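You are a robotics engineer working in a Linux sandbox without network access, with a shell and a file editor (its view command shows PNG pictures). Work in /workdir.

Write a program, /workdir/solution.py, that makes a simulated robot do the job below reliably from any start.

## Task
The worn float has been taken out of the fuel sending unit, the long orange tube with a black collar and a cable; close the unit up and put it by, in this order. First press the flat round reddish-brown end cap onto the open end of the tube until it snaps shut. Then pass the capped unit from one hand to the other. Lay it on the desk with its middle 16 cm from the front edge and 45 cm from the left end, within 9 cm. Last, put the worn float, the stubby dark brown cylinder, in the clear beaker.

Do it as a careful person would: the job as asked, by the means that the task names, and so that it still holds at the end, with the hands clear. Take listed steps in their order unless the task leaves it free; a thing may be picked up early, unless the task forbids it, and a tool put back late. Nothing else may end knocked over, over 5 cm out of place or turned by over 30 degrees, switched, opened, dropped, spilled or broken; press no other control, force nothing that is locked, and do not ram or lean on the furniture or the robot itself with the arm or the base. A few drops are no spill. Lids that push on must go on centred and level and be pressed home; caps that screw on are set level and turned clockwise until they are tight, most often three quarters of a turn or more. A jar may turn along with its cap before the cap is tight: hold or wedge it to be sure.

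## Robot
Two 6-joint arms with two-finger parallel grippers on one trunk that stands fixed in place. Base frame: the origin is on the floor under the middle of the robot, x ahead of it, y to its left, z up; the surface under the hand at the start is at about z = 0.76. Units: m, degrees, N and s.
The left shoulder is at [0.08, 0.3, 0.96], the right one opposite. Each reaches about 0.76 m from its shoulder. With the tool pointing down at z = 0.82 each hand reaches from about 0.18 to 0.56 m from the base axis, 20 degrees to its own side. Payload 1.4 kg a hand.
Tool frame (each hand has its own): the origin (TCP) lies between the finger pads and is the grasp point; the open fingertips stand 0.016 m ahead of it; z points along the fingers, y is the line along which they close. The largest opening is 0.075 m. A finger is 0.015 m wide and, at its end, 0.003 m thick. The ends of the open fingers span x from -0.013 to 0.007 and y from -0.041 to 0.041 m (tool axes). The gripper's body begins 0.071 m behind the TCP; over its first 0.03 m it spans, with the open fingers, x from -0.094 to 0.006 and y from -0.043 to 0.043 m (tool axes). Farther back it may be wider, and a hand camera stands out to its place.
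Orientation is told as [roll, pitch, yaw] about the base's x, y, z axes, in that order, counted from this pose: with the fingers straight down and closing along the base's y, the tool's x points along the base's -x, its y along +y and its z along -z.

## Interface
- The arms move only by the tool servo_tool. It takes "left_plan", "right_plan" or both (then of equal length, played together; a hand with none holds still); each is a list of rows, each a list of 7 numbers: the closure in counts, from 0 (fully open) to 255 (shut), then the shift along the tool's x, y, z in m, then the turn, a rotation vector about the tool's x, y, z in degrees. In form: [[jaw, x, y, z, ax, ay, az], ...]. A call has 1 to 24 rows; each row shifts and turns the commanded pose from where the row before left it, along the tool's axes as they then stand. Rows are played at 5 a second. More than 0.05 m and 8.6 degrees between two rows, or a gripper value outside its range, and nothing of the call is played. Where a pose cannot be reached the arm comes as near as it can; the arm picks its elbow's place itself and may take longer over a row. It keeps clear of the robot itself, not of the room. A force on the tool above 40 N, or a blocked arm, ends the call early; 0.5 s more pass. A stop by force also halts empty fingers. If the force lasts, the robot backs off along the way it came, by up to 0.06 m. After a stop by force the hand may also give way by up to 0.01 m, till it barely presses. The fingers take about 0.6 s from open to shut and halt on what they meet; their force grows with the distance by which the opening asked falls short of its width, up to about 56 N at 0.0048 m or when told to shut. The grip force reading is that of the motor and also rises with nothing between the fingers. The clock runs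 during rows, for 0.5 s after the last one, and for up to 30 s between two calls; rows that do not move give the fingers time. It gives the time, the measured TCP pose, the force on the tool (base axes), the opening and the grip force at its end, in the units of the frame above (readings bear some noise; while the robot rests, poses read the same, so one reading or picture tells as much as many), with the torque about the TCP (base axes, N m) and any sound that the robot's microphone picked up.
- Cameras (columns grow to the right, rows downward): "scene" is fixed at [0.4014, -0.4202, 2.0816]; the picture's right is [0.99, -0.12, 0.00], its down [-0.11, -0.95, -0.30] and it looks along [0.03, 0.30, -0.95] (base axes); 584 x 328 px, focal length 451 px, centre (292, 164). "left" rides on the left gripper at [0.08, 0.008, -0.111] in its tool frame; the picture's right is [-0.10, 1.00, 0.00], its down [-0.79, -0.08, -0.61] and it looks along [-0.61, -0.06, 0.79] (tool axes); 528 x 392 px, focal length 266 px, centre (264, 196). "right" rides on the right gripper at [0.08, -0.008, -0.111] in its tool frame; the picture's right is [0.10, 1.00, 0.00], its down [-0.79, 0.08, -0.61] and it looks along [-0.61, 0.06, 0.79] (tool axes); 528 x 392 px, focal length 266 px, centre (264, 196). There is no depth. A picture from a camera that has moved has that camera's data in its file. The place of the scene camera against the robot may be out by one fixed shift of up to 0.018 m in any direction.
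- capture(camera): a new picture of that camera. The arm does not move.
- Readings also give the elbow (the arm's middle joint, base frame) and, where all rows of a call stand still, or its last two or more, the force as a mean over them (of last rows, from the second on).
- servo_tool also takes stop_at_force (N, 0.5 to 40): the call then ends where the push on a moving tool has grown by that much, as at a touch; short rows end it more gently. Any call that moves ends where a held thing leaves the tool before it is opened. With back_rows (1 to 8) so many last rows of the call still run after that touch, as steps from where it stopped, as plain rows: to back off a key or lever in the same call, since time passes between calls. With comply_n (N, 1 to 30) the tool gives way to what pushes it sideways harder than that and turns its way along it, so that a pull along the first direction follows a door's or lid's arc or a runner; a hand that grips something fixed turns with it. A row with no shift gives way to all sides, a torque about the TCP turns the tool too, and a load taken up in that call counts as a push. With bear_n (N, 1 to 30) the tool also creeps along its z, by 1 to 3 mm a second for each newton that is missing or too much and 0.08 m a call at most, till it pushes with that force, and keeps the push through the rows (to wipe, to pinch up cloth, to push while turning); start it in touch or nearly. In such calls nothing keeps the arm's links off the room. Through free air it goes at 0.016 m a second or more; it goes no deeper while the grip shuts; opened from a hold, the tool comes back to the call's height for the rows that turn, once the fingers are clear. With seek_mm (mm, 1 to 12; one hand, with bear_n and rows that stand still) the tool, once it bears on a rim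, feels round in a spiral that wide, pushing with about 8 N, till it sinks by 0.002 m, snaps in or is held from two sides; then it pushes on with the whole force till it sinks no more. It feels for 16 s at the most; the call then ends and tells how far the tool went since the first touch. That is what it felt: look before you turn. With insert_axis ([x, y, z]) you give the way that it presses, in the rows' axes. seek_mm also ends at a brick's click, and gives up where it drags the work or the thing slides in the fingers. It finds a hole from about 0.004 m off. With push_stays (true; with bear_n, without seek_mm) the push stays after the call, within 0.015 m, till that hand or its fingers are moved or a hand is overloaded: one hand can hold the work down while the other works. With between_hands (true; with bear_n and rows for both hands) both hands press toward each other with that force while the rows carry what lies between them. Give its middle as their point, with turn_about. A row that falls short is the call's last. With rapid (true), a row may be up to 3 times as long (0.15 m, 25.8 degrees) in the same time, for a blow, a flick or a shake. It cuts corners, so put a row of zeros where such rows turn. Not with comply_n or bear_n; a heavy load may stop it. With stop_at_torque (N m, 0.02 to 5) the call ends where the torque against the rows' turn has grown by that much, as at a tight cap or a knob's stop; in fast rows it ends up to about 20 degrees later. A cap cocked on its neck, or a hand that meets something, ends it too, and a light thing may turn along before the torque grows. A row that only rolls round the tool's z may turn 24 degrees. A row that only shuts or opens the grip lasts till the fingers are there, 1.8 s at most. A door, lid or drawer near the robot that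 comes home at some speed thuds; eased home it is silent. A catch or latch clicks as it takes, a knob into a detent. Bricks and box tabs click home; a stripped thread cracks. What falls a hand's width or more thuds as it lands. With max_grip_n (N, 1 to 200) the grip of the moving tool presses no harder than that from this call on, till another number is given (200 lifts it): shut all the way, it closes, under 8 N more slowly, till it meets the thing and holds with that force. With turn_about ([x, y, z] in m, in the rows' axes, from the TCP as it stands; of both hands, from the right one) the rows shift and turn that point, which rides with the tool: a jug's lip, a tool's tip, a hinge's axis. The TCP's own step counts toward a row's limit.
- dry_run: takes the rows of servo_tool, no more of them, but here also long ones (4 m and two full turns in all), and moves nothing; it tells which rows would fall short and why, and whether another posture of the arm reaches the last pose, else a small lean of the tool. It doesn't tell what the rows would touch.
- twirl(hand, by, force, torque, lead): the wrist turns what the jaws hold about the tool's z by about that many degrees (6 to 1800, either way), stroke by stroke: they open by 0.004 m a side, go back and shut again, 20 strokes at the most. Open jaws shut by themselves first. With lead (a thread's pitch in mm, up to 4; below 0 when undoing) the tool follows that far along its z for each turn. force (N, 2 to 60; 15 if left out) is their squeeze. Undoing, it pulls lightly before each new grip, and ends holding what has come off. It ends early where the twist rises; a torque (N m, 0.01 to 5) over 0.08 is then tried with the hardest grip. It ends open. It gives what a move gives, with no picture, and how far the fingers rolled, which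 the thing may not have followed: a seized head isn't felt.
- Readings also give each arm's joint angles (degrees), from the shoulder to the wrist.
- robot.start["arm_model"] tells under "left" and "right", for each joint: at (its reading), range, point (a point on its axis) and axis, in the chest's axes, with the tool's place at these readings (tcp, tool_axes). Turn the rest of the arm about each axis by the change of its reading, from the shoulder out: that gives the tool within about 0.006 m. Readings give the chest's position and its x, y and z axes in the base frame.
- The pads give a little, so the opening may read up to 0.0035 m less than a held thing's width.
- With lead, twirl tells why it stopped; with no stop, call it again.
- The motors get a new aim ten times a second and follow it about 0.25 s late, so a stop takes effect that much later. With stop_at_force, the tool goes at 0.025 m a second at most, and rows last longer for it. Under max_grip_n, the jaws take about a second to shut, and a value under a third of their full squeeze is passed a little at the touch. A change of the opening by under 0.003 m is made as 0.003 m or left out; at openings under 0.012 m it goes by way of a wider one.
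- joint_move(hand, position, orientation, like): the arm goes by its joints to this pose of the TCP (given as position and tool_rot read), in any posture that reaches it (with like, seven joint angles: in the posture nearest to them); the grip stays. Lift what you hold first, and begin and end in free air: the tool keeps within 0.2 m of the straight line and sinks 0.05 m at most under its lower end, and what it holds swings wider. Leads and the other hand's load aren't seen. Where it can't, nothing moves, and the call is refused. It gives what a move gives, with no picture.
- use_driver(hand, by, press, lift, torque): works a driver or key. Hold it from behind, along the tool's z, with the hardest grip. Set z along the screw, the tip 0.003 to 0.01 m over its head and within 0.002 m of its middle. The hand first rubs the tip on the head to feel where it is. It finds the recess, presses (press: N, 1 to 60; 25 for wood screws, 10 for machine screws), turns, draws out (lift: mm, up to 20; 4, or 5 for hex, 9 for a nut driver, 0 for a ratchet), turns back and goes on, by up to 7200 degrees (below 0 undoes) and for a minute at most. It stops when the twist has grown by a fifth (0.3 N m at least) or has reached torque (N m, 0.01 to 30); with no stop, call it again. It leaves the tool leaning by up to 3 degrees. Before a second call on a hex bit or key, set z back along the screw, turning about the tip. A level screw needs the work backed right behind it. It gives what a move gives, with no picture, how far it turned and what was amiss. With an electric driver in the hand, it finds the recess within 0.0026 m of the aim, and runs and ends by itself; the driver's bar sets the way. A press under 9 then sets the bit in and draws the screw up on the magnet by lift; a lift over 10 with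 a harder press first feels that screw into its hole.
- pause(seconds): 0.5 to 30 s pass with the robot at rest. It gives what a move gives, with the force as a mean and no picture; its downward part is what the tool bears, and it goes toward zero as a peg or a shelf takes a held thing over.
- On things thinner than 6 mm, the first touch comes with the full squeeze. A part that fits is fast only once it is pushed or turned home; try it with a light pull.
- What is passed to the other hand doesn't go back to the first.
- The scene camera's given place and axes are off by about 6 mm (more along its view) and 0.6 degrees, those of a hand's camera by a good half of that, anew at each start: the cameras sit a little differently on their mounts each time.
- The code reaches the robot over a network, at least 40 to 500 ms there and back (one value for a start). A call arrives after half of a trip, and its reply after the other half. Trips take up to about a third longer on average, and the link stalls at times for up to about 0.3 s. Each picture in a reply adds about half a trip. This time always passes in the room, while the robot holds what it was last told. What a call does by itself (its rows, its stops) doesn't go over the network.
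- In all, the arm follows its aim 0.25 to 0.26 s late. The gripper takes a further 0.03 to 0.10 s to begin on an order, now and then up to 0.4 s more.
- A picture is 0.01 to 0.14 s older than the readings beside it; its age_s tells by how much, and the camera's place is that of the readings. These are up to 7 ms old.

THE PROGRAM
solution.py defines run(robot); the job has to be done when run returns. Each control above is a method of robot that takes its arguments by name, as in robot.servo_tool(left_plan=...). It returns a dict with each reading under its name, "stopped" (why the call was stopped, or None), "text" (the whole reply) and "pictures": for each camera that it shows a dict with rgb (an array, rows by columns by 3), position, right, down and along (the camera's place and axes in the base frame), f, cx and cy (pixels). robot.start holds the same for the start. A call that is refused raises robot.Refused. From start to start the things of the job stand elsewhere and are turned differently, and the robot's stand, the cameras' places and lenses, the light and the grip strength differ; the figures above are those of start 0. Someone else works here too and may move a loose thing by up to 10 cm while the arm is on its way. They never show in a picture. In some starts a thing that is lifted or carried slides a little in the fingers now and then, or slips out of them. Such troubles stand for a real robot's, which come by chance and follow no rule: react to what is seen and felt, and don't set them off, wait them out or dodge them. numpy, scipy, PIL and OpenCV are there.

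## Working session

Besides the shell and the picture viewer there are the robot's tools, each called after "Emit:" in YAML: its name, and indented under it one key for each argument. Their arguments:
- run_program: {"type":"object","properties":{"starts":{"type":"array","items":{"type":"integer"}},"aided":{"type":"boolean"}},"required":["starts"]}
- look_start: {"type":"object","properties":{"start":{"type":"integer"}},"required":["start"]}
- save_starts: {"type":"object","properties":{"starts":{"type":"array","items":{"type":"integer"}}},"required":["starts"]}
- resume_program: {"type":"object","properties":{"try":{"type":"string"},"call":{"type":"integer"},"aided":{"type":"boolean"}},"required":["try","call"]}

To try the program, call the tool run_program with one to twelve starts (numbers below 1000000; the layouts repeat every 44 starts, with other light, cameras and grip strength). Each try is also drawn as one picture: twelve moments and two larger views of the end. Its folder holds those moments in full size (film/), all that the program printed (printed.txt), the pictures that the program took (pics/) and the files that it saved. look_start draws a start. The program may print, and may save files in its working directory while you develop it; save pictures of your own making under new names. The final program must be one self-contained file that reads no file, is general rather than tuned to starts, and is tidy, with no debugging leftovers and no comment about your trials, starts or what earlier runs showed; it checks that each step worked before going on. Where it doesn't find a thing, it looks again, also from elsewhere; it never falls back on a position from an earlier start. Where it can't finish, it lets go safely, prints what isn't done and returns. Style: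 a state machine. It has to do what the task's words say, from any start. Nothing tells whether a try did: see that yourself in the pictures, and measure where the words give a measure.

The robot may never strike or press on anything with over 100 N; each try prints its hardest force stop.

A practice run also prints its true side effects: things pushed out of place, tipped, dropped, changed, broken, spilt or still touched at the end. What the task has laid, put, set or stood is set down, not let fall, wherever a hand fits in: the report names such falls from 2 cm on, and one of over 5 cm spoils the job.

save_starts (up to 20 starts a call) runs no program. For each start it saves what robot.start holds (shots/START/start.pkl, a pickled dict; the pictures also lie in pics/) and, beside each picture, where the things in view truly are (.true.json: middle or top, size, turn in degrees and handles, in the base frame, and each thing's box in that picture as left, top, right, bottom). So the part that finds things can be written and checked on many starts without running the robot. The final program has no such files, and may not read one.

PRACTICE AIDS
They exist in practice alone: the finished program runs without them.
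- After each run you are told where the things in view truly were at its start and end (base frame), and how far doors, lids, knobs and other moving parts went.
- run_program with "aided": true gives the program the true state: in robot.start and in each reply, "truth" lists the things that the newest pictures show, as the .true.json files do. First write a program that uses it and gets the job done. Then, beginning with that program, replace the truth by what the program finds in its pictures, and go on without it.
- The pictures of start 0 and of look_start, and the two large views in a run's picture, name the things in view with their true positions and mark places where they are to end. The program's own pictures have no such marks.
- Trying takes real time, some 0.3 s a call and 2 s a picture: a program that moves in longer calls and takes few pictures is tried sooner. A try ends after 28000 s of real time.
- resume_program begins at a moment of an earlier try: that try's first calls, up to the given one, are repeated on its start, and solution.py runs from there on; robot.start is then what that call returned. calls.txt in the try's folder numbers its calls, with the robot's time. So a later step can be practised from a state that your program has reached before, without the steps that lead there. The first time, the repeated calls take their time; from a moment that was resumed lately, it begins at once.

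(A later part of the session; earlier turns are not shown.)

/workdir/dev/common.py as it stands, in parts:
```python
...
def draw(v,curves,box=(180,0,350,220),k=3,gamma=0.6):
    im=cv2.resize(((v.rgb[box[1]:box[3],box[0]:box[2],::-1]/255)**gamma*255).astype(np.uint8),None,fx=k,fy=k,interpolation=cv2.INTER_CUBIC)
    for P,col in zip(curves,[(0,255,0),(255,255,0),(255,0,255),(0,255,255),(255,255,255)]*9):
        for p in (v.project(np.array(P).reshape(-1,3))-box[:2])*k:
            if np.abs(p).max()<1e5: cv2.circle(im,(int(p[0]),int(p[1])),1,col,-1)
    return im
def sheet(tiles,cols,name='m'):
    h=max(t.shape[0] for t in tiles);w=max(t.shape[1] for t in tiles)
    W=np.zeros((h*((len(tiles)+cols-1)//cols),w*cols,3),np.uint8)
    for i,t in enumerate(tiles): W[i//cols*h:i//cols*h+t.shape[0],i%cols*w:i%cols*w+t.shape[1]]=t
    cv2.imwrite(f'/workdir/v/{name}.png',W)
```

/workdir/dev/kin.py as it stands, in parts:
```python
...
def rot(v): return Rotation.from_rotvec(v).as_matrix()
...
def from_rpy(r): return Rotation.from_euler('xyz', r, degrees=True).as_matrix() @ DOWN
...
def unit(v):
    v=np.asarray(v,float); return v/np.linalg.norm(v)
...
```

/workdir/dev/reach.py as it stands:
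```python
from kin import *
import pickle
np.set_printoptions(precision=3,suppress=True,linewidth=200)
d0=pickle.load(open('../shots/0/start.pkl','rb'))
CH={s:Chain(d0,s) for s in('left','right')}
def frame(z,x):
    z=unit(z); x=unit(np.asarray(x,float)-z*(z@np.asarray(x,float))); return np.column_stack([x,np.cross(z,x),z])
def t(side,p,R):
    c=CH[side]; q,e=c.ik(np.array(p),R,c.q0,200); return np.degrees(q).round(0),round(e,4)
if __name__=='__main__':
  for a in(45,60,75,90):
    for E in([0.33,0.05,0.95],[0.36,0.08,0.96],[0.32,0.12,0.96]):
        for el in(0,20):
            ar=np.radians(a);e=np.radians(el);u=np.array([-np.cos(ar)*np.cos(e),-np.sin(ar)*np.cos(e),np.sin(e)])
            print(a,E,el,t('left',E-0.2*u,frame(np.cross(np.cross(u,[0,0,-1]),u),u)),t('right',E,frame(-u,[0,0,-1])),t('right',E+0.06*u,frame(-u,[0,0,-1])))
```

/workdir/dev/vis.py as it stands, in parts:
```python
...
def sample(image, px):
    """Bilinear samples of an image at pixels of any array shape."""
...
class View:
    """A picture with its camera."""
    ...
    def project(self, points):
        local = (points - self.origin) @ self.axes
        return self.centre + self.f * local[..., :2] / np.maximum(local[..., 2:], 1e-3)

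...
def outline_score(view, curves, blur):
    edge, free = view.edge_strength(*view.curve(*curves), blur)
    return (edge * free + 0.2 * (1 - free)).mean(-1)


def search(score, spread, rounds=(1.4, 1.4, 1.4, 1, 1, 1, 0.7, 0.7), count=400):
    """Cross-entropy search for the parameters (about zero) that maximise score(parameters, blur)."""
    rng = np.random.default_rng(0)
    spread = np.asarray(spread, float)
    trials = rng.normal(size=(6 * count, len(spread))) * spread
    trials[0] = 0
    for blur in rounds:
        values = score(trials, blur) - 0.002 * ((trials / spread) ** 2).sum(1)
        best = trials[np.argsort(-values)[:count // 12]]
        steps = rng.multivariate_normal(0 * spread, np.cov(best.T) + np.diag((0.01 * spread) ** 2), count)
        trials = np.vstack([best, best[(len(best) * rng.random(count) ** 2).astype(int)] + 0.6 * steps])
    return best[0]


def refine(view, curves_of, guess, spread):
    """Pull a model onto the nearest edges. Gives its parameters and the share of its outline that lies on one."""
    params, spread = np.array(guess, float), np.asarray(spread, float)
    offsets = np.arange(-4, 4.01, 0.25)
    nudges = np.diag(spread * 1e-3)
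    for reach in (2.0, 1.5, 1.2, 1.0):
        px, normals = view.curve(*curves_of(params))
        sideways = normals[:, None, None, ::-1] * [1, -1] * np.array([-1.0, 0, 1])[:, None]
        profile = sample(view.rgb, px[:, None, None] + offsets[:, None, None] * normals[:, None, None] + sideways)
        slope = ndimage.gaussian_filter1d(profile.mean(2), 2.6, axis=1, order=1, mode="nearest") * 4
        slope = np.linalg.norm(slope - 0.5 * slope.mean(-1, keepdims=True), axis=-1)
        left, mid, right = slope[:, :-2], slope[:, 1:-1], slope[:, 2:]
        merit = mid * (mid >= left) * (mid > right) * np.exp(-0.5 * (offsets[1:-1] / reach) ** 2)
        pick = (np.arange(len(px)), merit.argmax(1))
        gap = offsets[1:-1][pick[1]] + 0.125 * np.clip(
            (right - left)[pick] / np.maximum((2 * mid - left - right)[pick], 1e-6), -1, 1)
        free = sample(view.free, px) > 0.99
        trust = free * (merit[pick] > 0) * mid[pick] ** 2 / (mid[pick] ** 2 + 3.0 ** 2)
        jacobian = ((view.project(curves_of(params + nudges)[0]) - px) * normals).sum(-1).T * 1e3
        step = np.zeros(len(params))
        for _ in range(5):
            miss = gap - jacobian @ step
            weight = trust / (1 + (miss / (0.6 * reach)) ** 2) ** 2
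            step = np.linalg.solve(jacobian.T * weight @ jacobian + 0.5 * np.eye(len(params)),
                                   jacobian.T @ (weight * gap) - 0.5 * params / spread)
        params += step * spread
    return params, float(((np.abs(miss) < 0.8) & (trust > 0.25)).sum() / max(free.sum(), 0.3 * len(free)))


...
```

View /workdir/v/m.png

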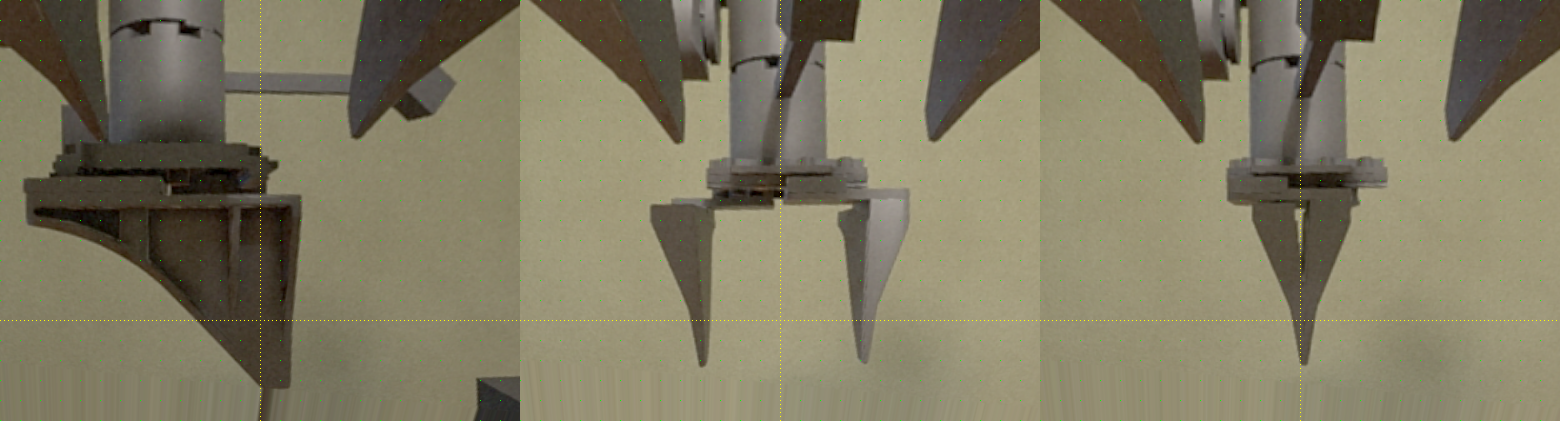

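```bash
cd /workdir/dev && cat > t_hand.py <<'EOF'
from reach import *
from scipy.spatial import cKDTree
def cloud(w):
    P=[]
    for h in np.arange(0,0.081,0.003):
        for x in np.arange(0.006,-0.006-0.9*h-max(0,h-0.055)*1.0,-0.003):
            for s in(1,-1):
                for t_ in(0,.5,1): P.append((max(x,-0.094),s*(w/2+t_*(0.003+0.27*h)),0.016-h))
    for x in np.arange(-0.094,0.007,0.005):
        for y in np.arange(-0.043,0.044,0.005): P+=[(x,y,-0.066),(x,y,-0.085)]
    for a in np.arange(0,6.3,0.2):
        for z in np.arange(-0.17,-0.08,0.005): P.append((-0.044+0.03*np.cos(a),0.03*np.sin(a),z))
    for x in np.arange(-0.014,0.08,0.004): P.append((x,0,-0.115))
    r=np.random.default_rng(0).normal(size=(200,3)); P+=list([0.083,0,-0.115]+0.018*r/np.linalg.norm(r,axis=1)[:,None])
    return np.array(P)
def grip(u,roll,lean): return rot(u*np.radians(roll))@frame(np.cross(np.cross(u,[0,0,-1]),u),u)@rot([0,-np.radians(lean),0])
def direction(az,el):
    ar=np.radians(az);e=np.radians(el); return np.array([-np.cos(ar)*np.cos(e),-np.sin(ar)*np.cos(e),np.sin(e)])
u=direction(0,0)
for D in(70,90,110):
  for ll,lr in((0,20),(10,20),(10,28),(0,28)):
    out=[]
    for off in(0.035,0.045,0.055):
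        L=grip(u,D/2,ll);R=grip(u,-D/2,lr); A=cKDTree((cloud(.044)+[0,0,.005])@L.T)
        out.append([round(A.query((cloud(w)+[0,0,.003])@R.T+off*u)[0].min()*1e3) for w in(.075,.044)])
    print(D,ll,lr,out)
for az in(0,15,30):
  for G in([.42,.03,.95],[.46,.03,.95],[.44,.08,.95]):
    for rl in(40,55):
        u=direction(az,0); print(az,G,rl,t('left',np.array(G),grip(u,rl,8))[0],t('right',G+.05*u,grip(u,rl-90,25))[0],t('right',G+.05*u-0.06*grip(u,rl-90,25)[:,2],grip(u,rl-90,25))[0])
print('lay')
for az in(0,20,40):
  for G in([.51,.03,.794],[.46,.16,.794]):
    print(az,G,*[t('right',G,grip(direction(az,-3),-r,25)) for r in(25,40)])
print('pick')
for az,G in((-11,[.54,.18,.79]),(3,[.44,.31,.79])):
    for lean in(0,10): print(az,G,lean,*[t('left',np.array(G)+[0,0,dz],grip(direction(az,-3),r,lean))[0] for r in(0,20) for dz in(0,.06)])
EOF
python t_hand.py
```

```text
70 0 20 [[0, 1], [1, 1], [2, 3]]
70 10 20 [[0, 1], [1, 0], [1, 1]]
70 10 28 [[0, 0], [0, 1], [2, 6]]
70 0 28 [[1, 1], [4, 5], [10, 13]]
90 0 20 [[1, 1], [3, 5], [12, 14]]
90 10 20 [[0, 0], [1, 2], [3, 7]]
90 10 28 [[0, 0], [3, 6], [11, 15]]
90 0 28 [[2, 3], [11, 12], [20, 21]]
110 0 20 [[2, 1], [11, 10], [20, 19]]
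110 10 20 [[1, 1], [5, 7], [14, 16]]
110 10 28 [[1, 2], [10, 12], [19, 21]]
110 0 28 [[7, 6], [16, 16], [26, 25]]
0 [0.42, 0.03, 0.95] 40 [23. 25. 90. 38. 58. 33.] [ 36.   9. 122.  -3.  71.  57.] [ 32.  -4. 127.   6.  69.  54.]
0 [0.42, 0.03, 0.95] 55 [ 19.  24. 102.  20.  44.  38.] [ 40.  12. 109.  18.  83.  51.] [ 38.   1. 110.  27.  82.  50.]
0 [0.46, 0.03, 0.95] 40 [21. 34. 77. 44. 57. 31.] [ 32.  16. 114.  -1.  69.  54.] [ 28.   4. 119.   7.  66.  52.]
0 [0.46, 0.03, 0.95] 55 [17. 32. 89. 26. 43. 36.] [ 36.  18. 101.  20.  80.  48.] [ 34.   8. 103.  28.  79.  47.]
0 [0.44, 0.08, 0.95] 40 [15. 27. 87. 44. 55. 25.] [ 40.  18. 111.  -2.  75.  59.] [ 37.   6. 117.   5.  73.  58.]
0 [0.44, 0.08, 0.95] 55 [11. 26. 97. 29. 40. 29.] [43. 22. 96. 20. 85. 53.] [43. 11. 99. 28. 84. 53.]
15 [0.42, 0.03, 0.95] 40 [ 24.  18. 102.  26.  66.  50.] [ 30.  14. 114.   6.  56.  42.] [ 24.   5. 116.  17.  52.  36.]
15 [0.42, 0.03, 0.95] 55 [ 21.  15. 116.   3.  55.  55.] [ 35.  15. 105.  23.  70.  35.] [ 32.   6. 105.  33.  68.  32.]
15 [0.46, 0.03, 0.95] 40 [22. 26. 90. 31. 65. 48.] [ 27.  21. 105.  10.  54.  39.] [ 22.  13. 107.  20.  50.  34.]
15 [0.46, 0.03, 0.95] 55 [ 19.  23. 105.   7.  53.  53.] [32. 22. 95. 26. 68. 32.] [28. 14. 95. 35. 66. 29.]
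15 [0.44, 0.08, 0.95] 40 [ 16.  19. 100.  31.  62.  42.] [ 35.  22. 103.   7.  59.  45.] [ 30.  13. 108.  14.  56.  42.]
15 [0.44, 0.08, 0.95] 55 [ 12.  17. 113.   9.  49.  48.] [39. 24. 92. 25. 72. 38.] [36. 15. 94. 33. 71. 36.]
30 [0.42, 0.03, 0.95] 40 [ 27.  12. 110.  19.  77.  65.] [ 27.  22. 101.  24.  44.  23.] [20. 17. 99. 37. 41. 14.]
30 [0.42, 0.03, 0.95] 55 [ 24.   9. 125.  -7.  69.  69.] [31. 21. 96. 33. 59. 18.] [27. 14. 93. 45. 57. 13.]
30 [0.46, 0.03, 0.95] 40 [ 24.  20. 100.  22.  75.  63.] [24. 30. 89. 30. 43. 20.] [18. 26. 87. 43. 40. 12.]
30 [0.46, 0.03, 0.95] 55 [ 22.  16. 116.  -4.  67.  67.] [29. 29. 84. 39. 58. 15.] [24. 23. 82. 49. 56. 10.]
30 [0.44, 0.08, 0.95] 40 [ 19.  12. 109.  21.  71.  58.] [31. 30. 90. 23. 47. 28.] [26. 24. 90. 34. 44. 21.]
30 [0.44, 0.08, 0.95] 55 [ 15.   9. 124.  -3.  62.  63.] [35. 30. 82. 35. 61. 22.] [32. 23. 82. 45. 59. 18.]
lay
0 [0.51, 0.03, 0.794] (array([32., 50., 83., 10., 86., 39.]), np.float64(0.0)) (array([28., 49., 94., -8., 73., 44.]), np.float64(0.0))
0 [0.46, 0.16, 0.794] (array([47., 60., 63., 19., 95., 51.]), np.float64(0.0)) (array([44., 56., 81., -4., 84., 55.]), np.float64(0.0001))
20 [0.51, 0.03, 0.794] (array([30., 54., 74., 18., 73., 20.]), np.float64(0.0)) (array([25., 56., 78.,  9., 58., 25.]), np.float64(0.0001))
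20 [0.46, 0.16, 0.794] (array([44., 64., 56., 24., 81., 32.]), np.float64(0.0)) (array([41., 62., 68.,  7., 67., 38.]), np.float64(0.0))
40 [0.51, 0.03, 0.794] (array([28., 63., 57., 35., 62., -0.]), np.float64(0.0)) (array([24., 69., 49., 39., 47.,  2.]), np.float64(0.0))
40 [0.46, 0.16, 0.794] (array([42., 75., 34., 40., 69., 13.]), np.float64(0.0)) (array([39., 75., 38., 33., 54., 18.]), np.float64(0.0))
pick
-11 [0.54, 0.18, 0.79] 0 [14. 74. 30. 73. 90.  3.] [14. 71. 22. 84. 90.  3.] [ 8. 76. 28. 74. 70. -4.] [ 8. 73. 21. 84. 70. -4.]
-11 [0.54, 0.18, 0.79] 10 [14. 57. 63. 47. 91.  3.] [14. 54. 55. 58. 91.  3.] [ 7. 58. 63. 47. 69. -0.] [ 7. 54. 56. 57. 69. -0.]
3 [0.44, 0.31, 0.79] 0 [-2. 41. 93. 43. 90.  1.] [-2. 35. 87. 54. 90.  1.] [-9. 43. 91. 45. 70. -7.] [-9. 38. 86. 55. 70. -7.]
3 [0.44, 0.31, 0.79] 10 [ -2.  33. 106.  28.  90.   1.] [ -2.  27. 101.  39.  90.   1.] [-10.  35. 105.  28.  69.  -4.] [-10.  29. 100.  40.  69.  -4.]
```

```bash
cd /workdir/dev && python - <<'EOF'
s=open('vis.py').read()
a=s.index('def search('); b=s.index('def refine(')
s=s[:a]+'''def search(score, spread, count=8000):
    """The parameters, within about `spread` of zero, that maximise score(parameters, blur)."""
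    rng = np.random.default_rng(0)
    spread = np.asarray(spread, float)

    def merit(trials, blur):
        flat = trials.reshape(-1, len(spread))
        values = np.concatenate([score(flat[i:i + 500] * spread, blur) for i in range(0, len(flat), 500)])
        return values.reshape(trials.shape[:-1]) - 0.003 * (trials ** 2).sum(-1)

    seeds = rng.normal(size=(count, len(spread)))
    seeds[0] = 0
    values = merit(seeds, 1.5)
    step = 0.3
    for keep, blur in ((60, 1.5), (40, 1.5), (30, 1.5), (20, 1), (15, 1), (10, 1), (6, 1), (4, 1), (2, 1), (2, 1)):
        seeds = seeds[np.argsort(-values)[:keep]]
        moves = rng.normal(size=(keep, 900 // keep, len(spread)))
        moves *= step * np.exp(rng.uniform(-1.8, 0.8, moves.shape))
        moves[:, 0] = 0
        trials = seeds[:, None] + moves
        values = merit(trials, blur)
        seeds, values = trials[np.arange(keep), values.argmax(1)], values.max(1)
        step *= 0.85
    return seeds[values.argmax()] * spread


'''+s[b:]
open('vis.py','w').write(s)
EOF
cat > t3.py <<'EOF'
for f in('kin','vis','exp_base','common'): exec(open(f+'.py').read())
def finger_edges(w):
    P=[];T=[]
    for s in(1,-1):
        for a,b,n in(((0.006,0.003,0.015),(0.006,0.009,-0.012),16),((0.005,0,0.016),(-0.006,0,0.016),6),((-0.006,0,0.016),(-0.03,0,-0.011),14),((0.006,0.0008,0.016),(0.006,0.0016,0.016),3)):
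            a,b=[(np.array(v)+[0,w/2,0])*[1,s,1] for v in(a,b)]
            P+=list(np.linspace(a,b,n)); T+=[unit(b-a)]*n
    return np.array(P),np.array(T)
tiles=[]; O={'left':[],'right':[]}
for n in range(0,30):
    d=pickle.load(open(f'../shots/{n}/start.pkl','rb'))
    for h in O:
        v=View(d['pictures'][h]); p=np.array(d[h+'_position']); R=from_rpy(d[h+'_tool_rot']); P,T=finger_edges(0.075)
        cv=lambda x:(p+(P+x[...,None,:])@R.T,T@R.T)
        x=search(lambda t,b:outline_score(v,cv(t),b),[.003]*3,2000); x,s=refine(v,cv,x,[.003]*3)
        O[h].append([*x*1e3,s*100,v.f,*(R.T@(v.origin-p)*1e3)])
        if n<4: c=v.project(p+R@[0,0,.005]).astype(int); tiles.append(draw(v,[cv(x)[0]],(c[0]-125,c[1]-45,c[0]+125,c[1]+45),3))
sheet(tiles,2)
for h in O: A=np.array(O[h]); print(A[:8]); print(A.mean(0),A.std(0),A[:,3].min())
EOF
time python t3.py
```

```text
[[   1.5   -5.6    0.5   71.8  265.6   80.8    7.6 -110.9]
 [  -1.8    1.    -0.8   70.5  265.6   80.7    7.5 -111. ]
 [   0.3   -2.9   -0.4   67.9  265.6   80.4    7.5 -111.1]
 [   2.4   -2.9   -4.4   74.4  265.6   80.8    7.7 -110.9]
 [   1.8    1.5   -2.2   74.4  265.6   80.4    7.6 -111.2]
 [  -6.1   -0.8    5.1   78.2  265.6   79.6    7.6 -109.9]
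 [   4.4   -0.2   -6.3   71.8  265.6   80.6    7.7 -110.7]
 [   4.9   -1.5   -5.2   67.9  265.6   80.7    7.7 -111.2]]
[  -1.3    0.2   -1.4   71.6  265.6   80.4    7.6 -110.8] [3.3 2.3 3.4 4.3 0.  0.8 0.1 1.1] 62.82051282051282
[[   0.7    0.1   -1.7   67.9  265.6   80.6   -8.2 -111.2]
 [  -0.3   -2.8   -7.    67.9  265.6   80.1   -8.3 -111. ]
 [   2.1    1.4    0.6   69.2  265.6   80.2   -8.4 -111.3]
 [  -1.7   -3.5   -5.7   69.2  265.6   79.9   -8.5 -111.2]
 [   1.7    1.5    0.3   69.2  265.6   80.5   -8.4 -111.1]
 [  -3.    -1.7   -0.3   69.2  265.6   80.6   -8.4 -111.3]
 [   2.5   -2.3   -3.4   71.8  265.6   80.5   -8.3 -111.2]
 [  -0.3   -2.2   -1.7   70.5  265.6   80.3   -8.5 -110.9]]
[   0.4   -0.2   -2.5   69.1  265.6   80.4   -8.3 -111.1] [2.3 2.5 3.  3.5 0.  0.2 0.1 0.1] 62.82051282051282
real	0m8.002s
user	0m7.850s
sys	0m0.244s
```

View /workdir/v/m.png

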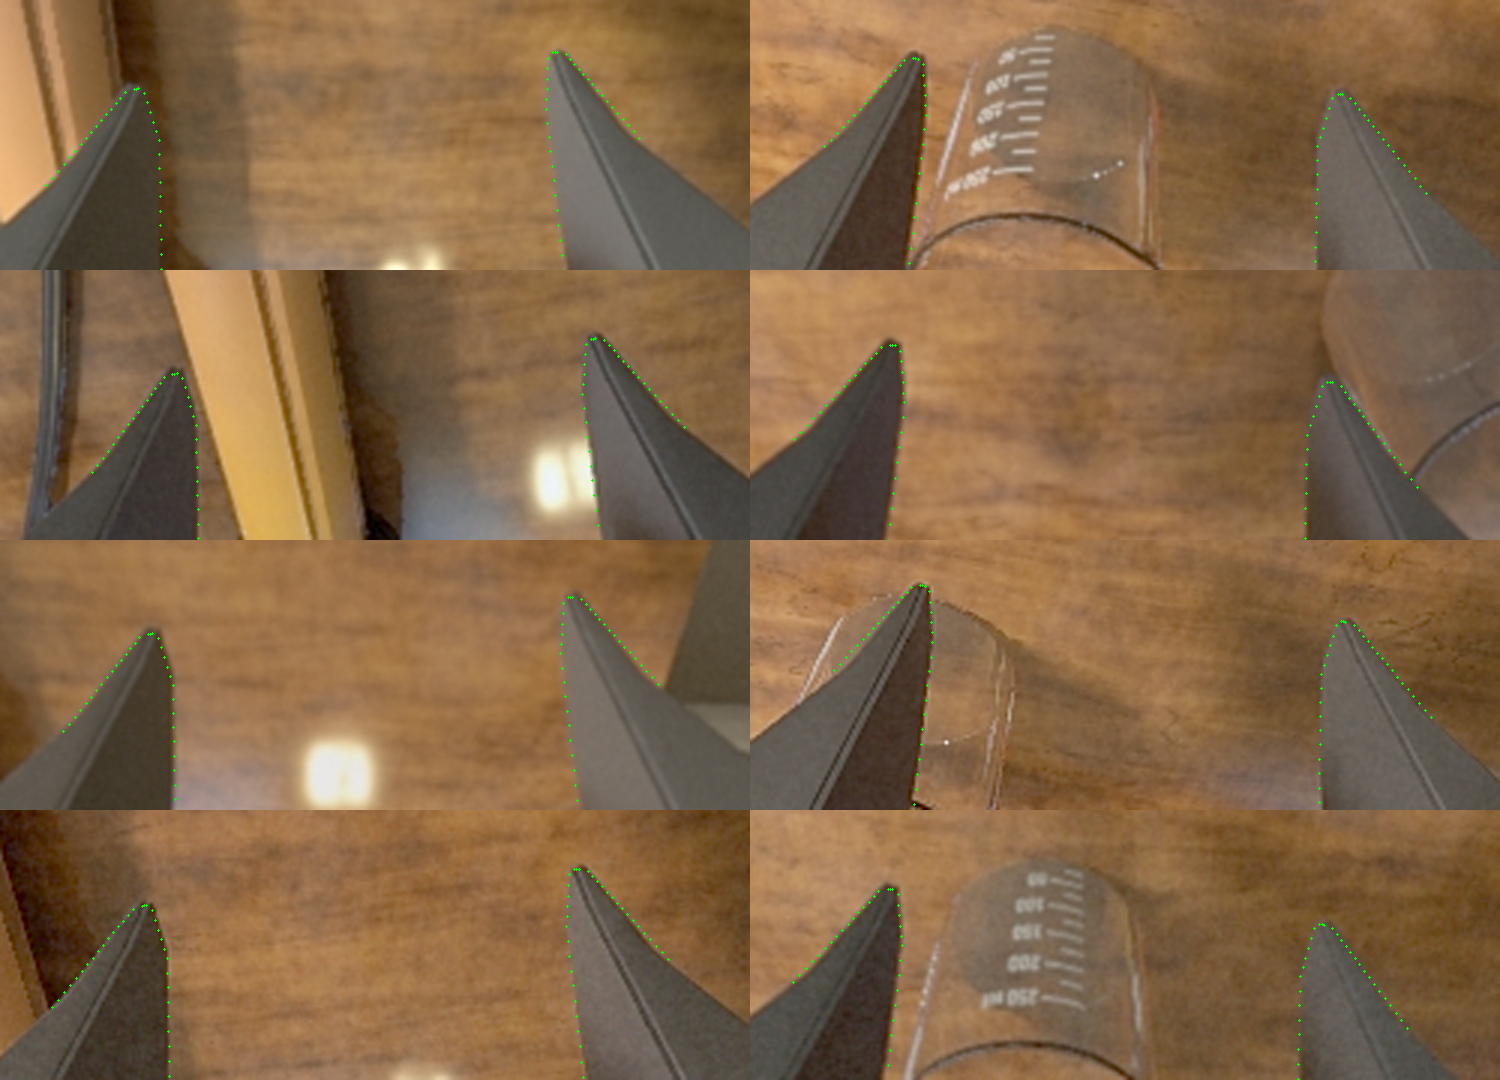

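```bash
cd /workdir/dev && cat > t4.py <<'EOF'
for f in('kin','vis','exp_base','common'): exec(open(f+'.py').read())
np.set_printoptions(precision=2)
tiles=[];P=[]
for n in range(0,60):
    d=pickle.load(open(f'../shots/{n}/start.pkl','rb')); v=View(d['pictures']['scene']); P.append([*v.origin,v.f])
    if n%4==1:
        x,y=np.meshgrid(np.arange(0.9,0.1,-0.003),np.arange(0.8,-0.7,-0.003),indexing='ij'); px=v.project(np.dstack([x,y,0*x+0.76]))
        im=(sample(v.rgb,px)*sample(v.free,px)[...,None])[...,::-1].astype(np.uint8).copy(); cv2.putText(im,str(n),(3,15),0,0.5,(0,255,0)); tiles.append(im)
sheet(tiles,3); print(np.percentile(P,[0,10,30,50,70,90,100],axis=0))
EOF
python t4.py; cat ../shots/1/pics/000_scene.true.json | head -c 900
```

```text
[[  0.13  -0.44   1.69 299.1 ]
 [  0.17  -0.2    1.71 336.07]
 [  0.24  -0.06   1.73 374.08]
 [  0.31   0.02   1.75 432.45]
 [  0.48   0.09   1.76 450.6 ]
 [  0.65   0.14   1.9  450.6 ]
 [  0.75   0.25   2.15 450.6 ]]
{"time_s": 0.0, "things": [{"name": "fuel sending unit", "centre": [0.453, 0.257, 0.794], "size": [0.077, 0.069, 0.383], "yaw": -153.0, "tilt": 93, "foot_top_z": [0.744, 0.844], "box": [194, 81, 222, 209]}, {"name": "desk front", "top": [0.491, -0.248, 0.76], "size": [1.5, 0.24], "yaw": -84.0}, {"name": "old sender float", "centre": [0.39, -0.015, 0.775], "size": [0.032, 0.032, 0.03], "yaw": 118.0, "tilt": 0, "foot_top_z": [0.76, 0.79], "box": [291, 168, 302, 180]}, {"name": "lab beaker", "centre": [0.429, -0.192, 0.807], "size": [0.075, 0.071, 0.095], "yaw": -131.0, "tilt": 0, "foot_top_z": [0.76, 0.855], "box": [344, 150, 373, 178]}, {"name": "sender connector", "centre": [0.36, 0.208, 0.767], "size": [0.022, 0.015, 0.07], "yaw": 73.0, "tilt": 90, "foot_top_z": [0.76, 0.775], "box": [213, 167, 226, 189]}, {"name":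 "connector latch", "centre": [0.344, 0.197, 0.767], "handles": [[0.333, 
```

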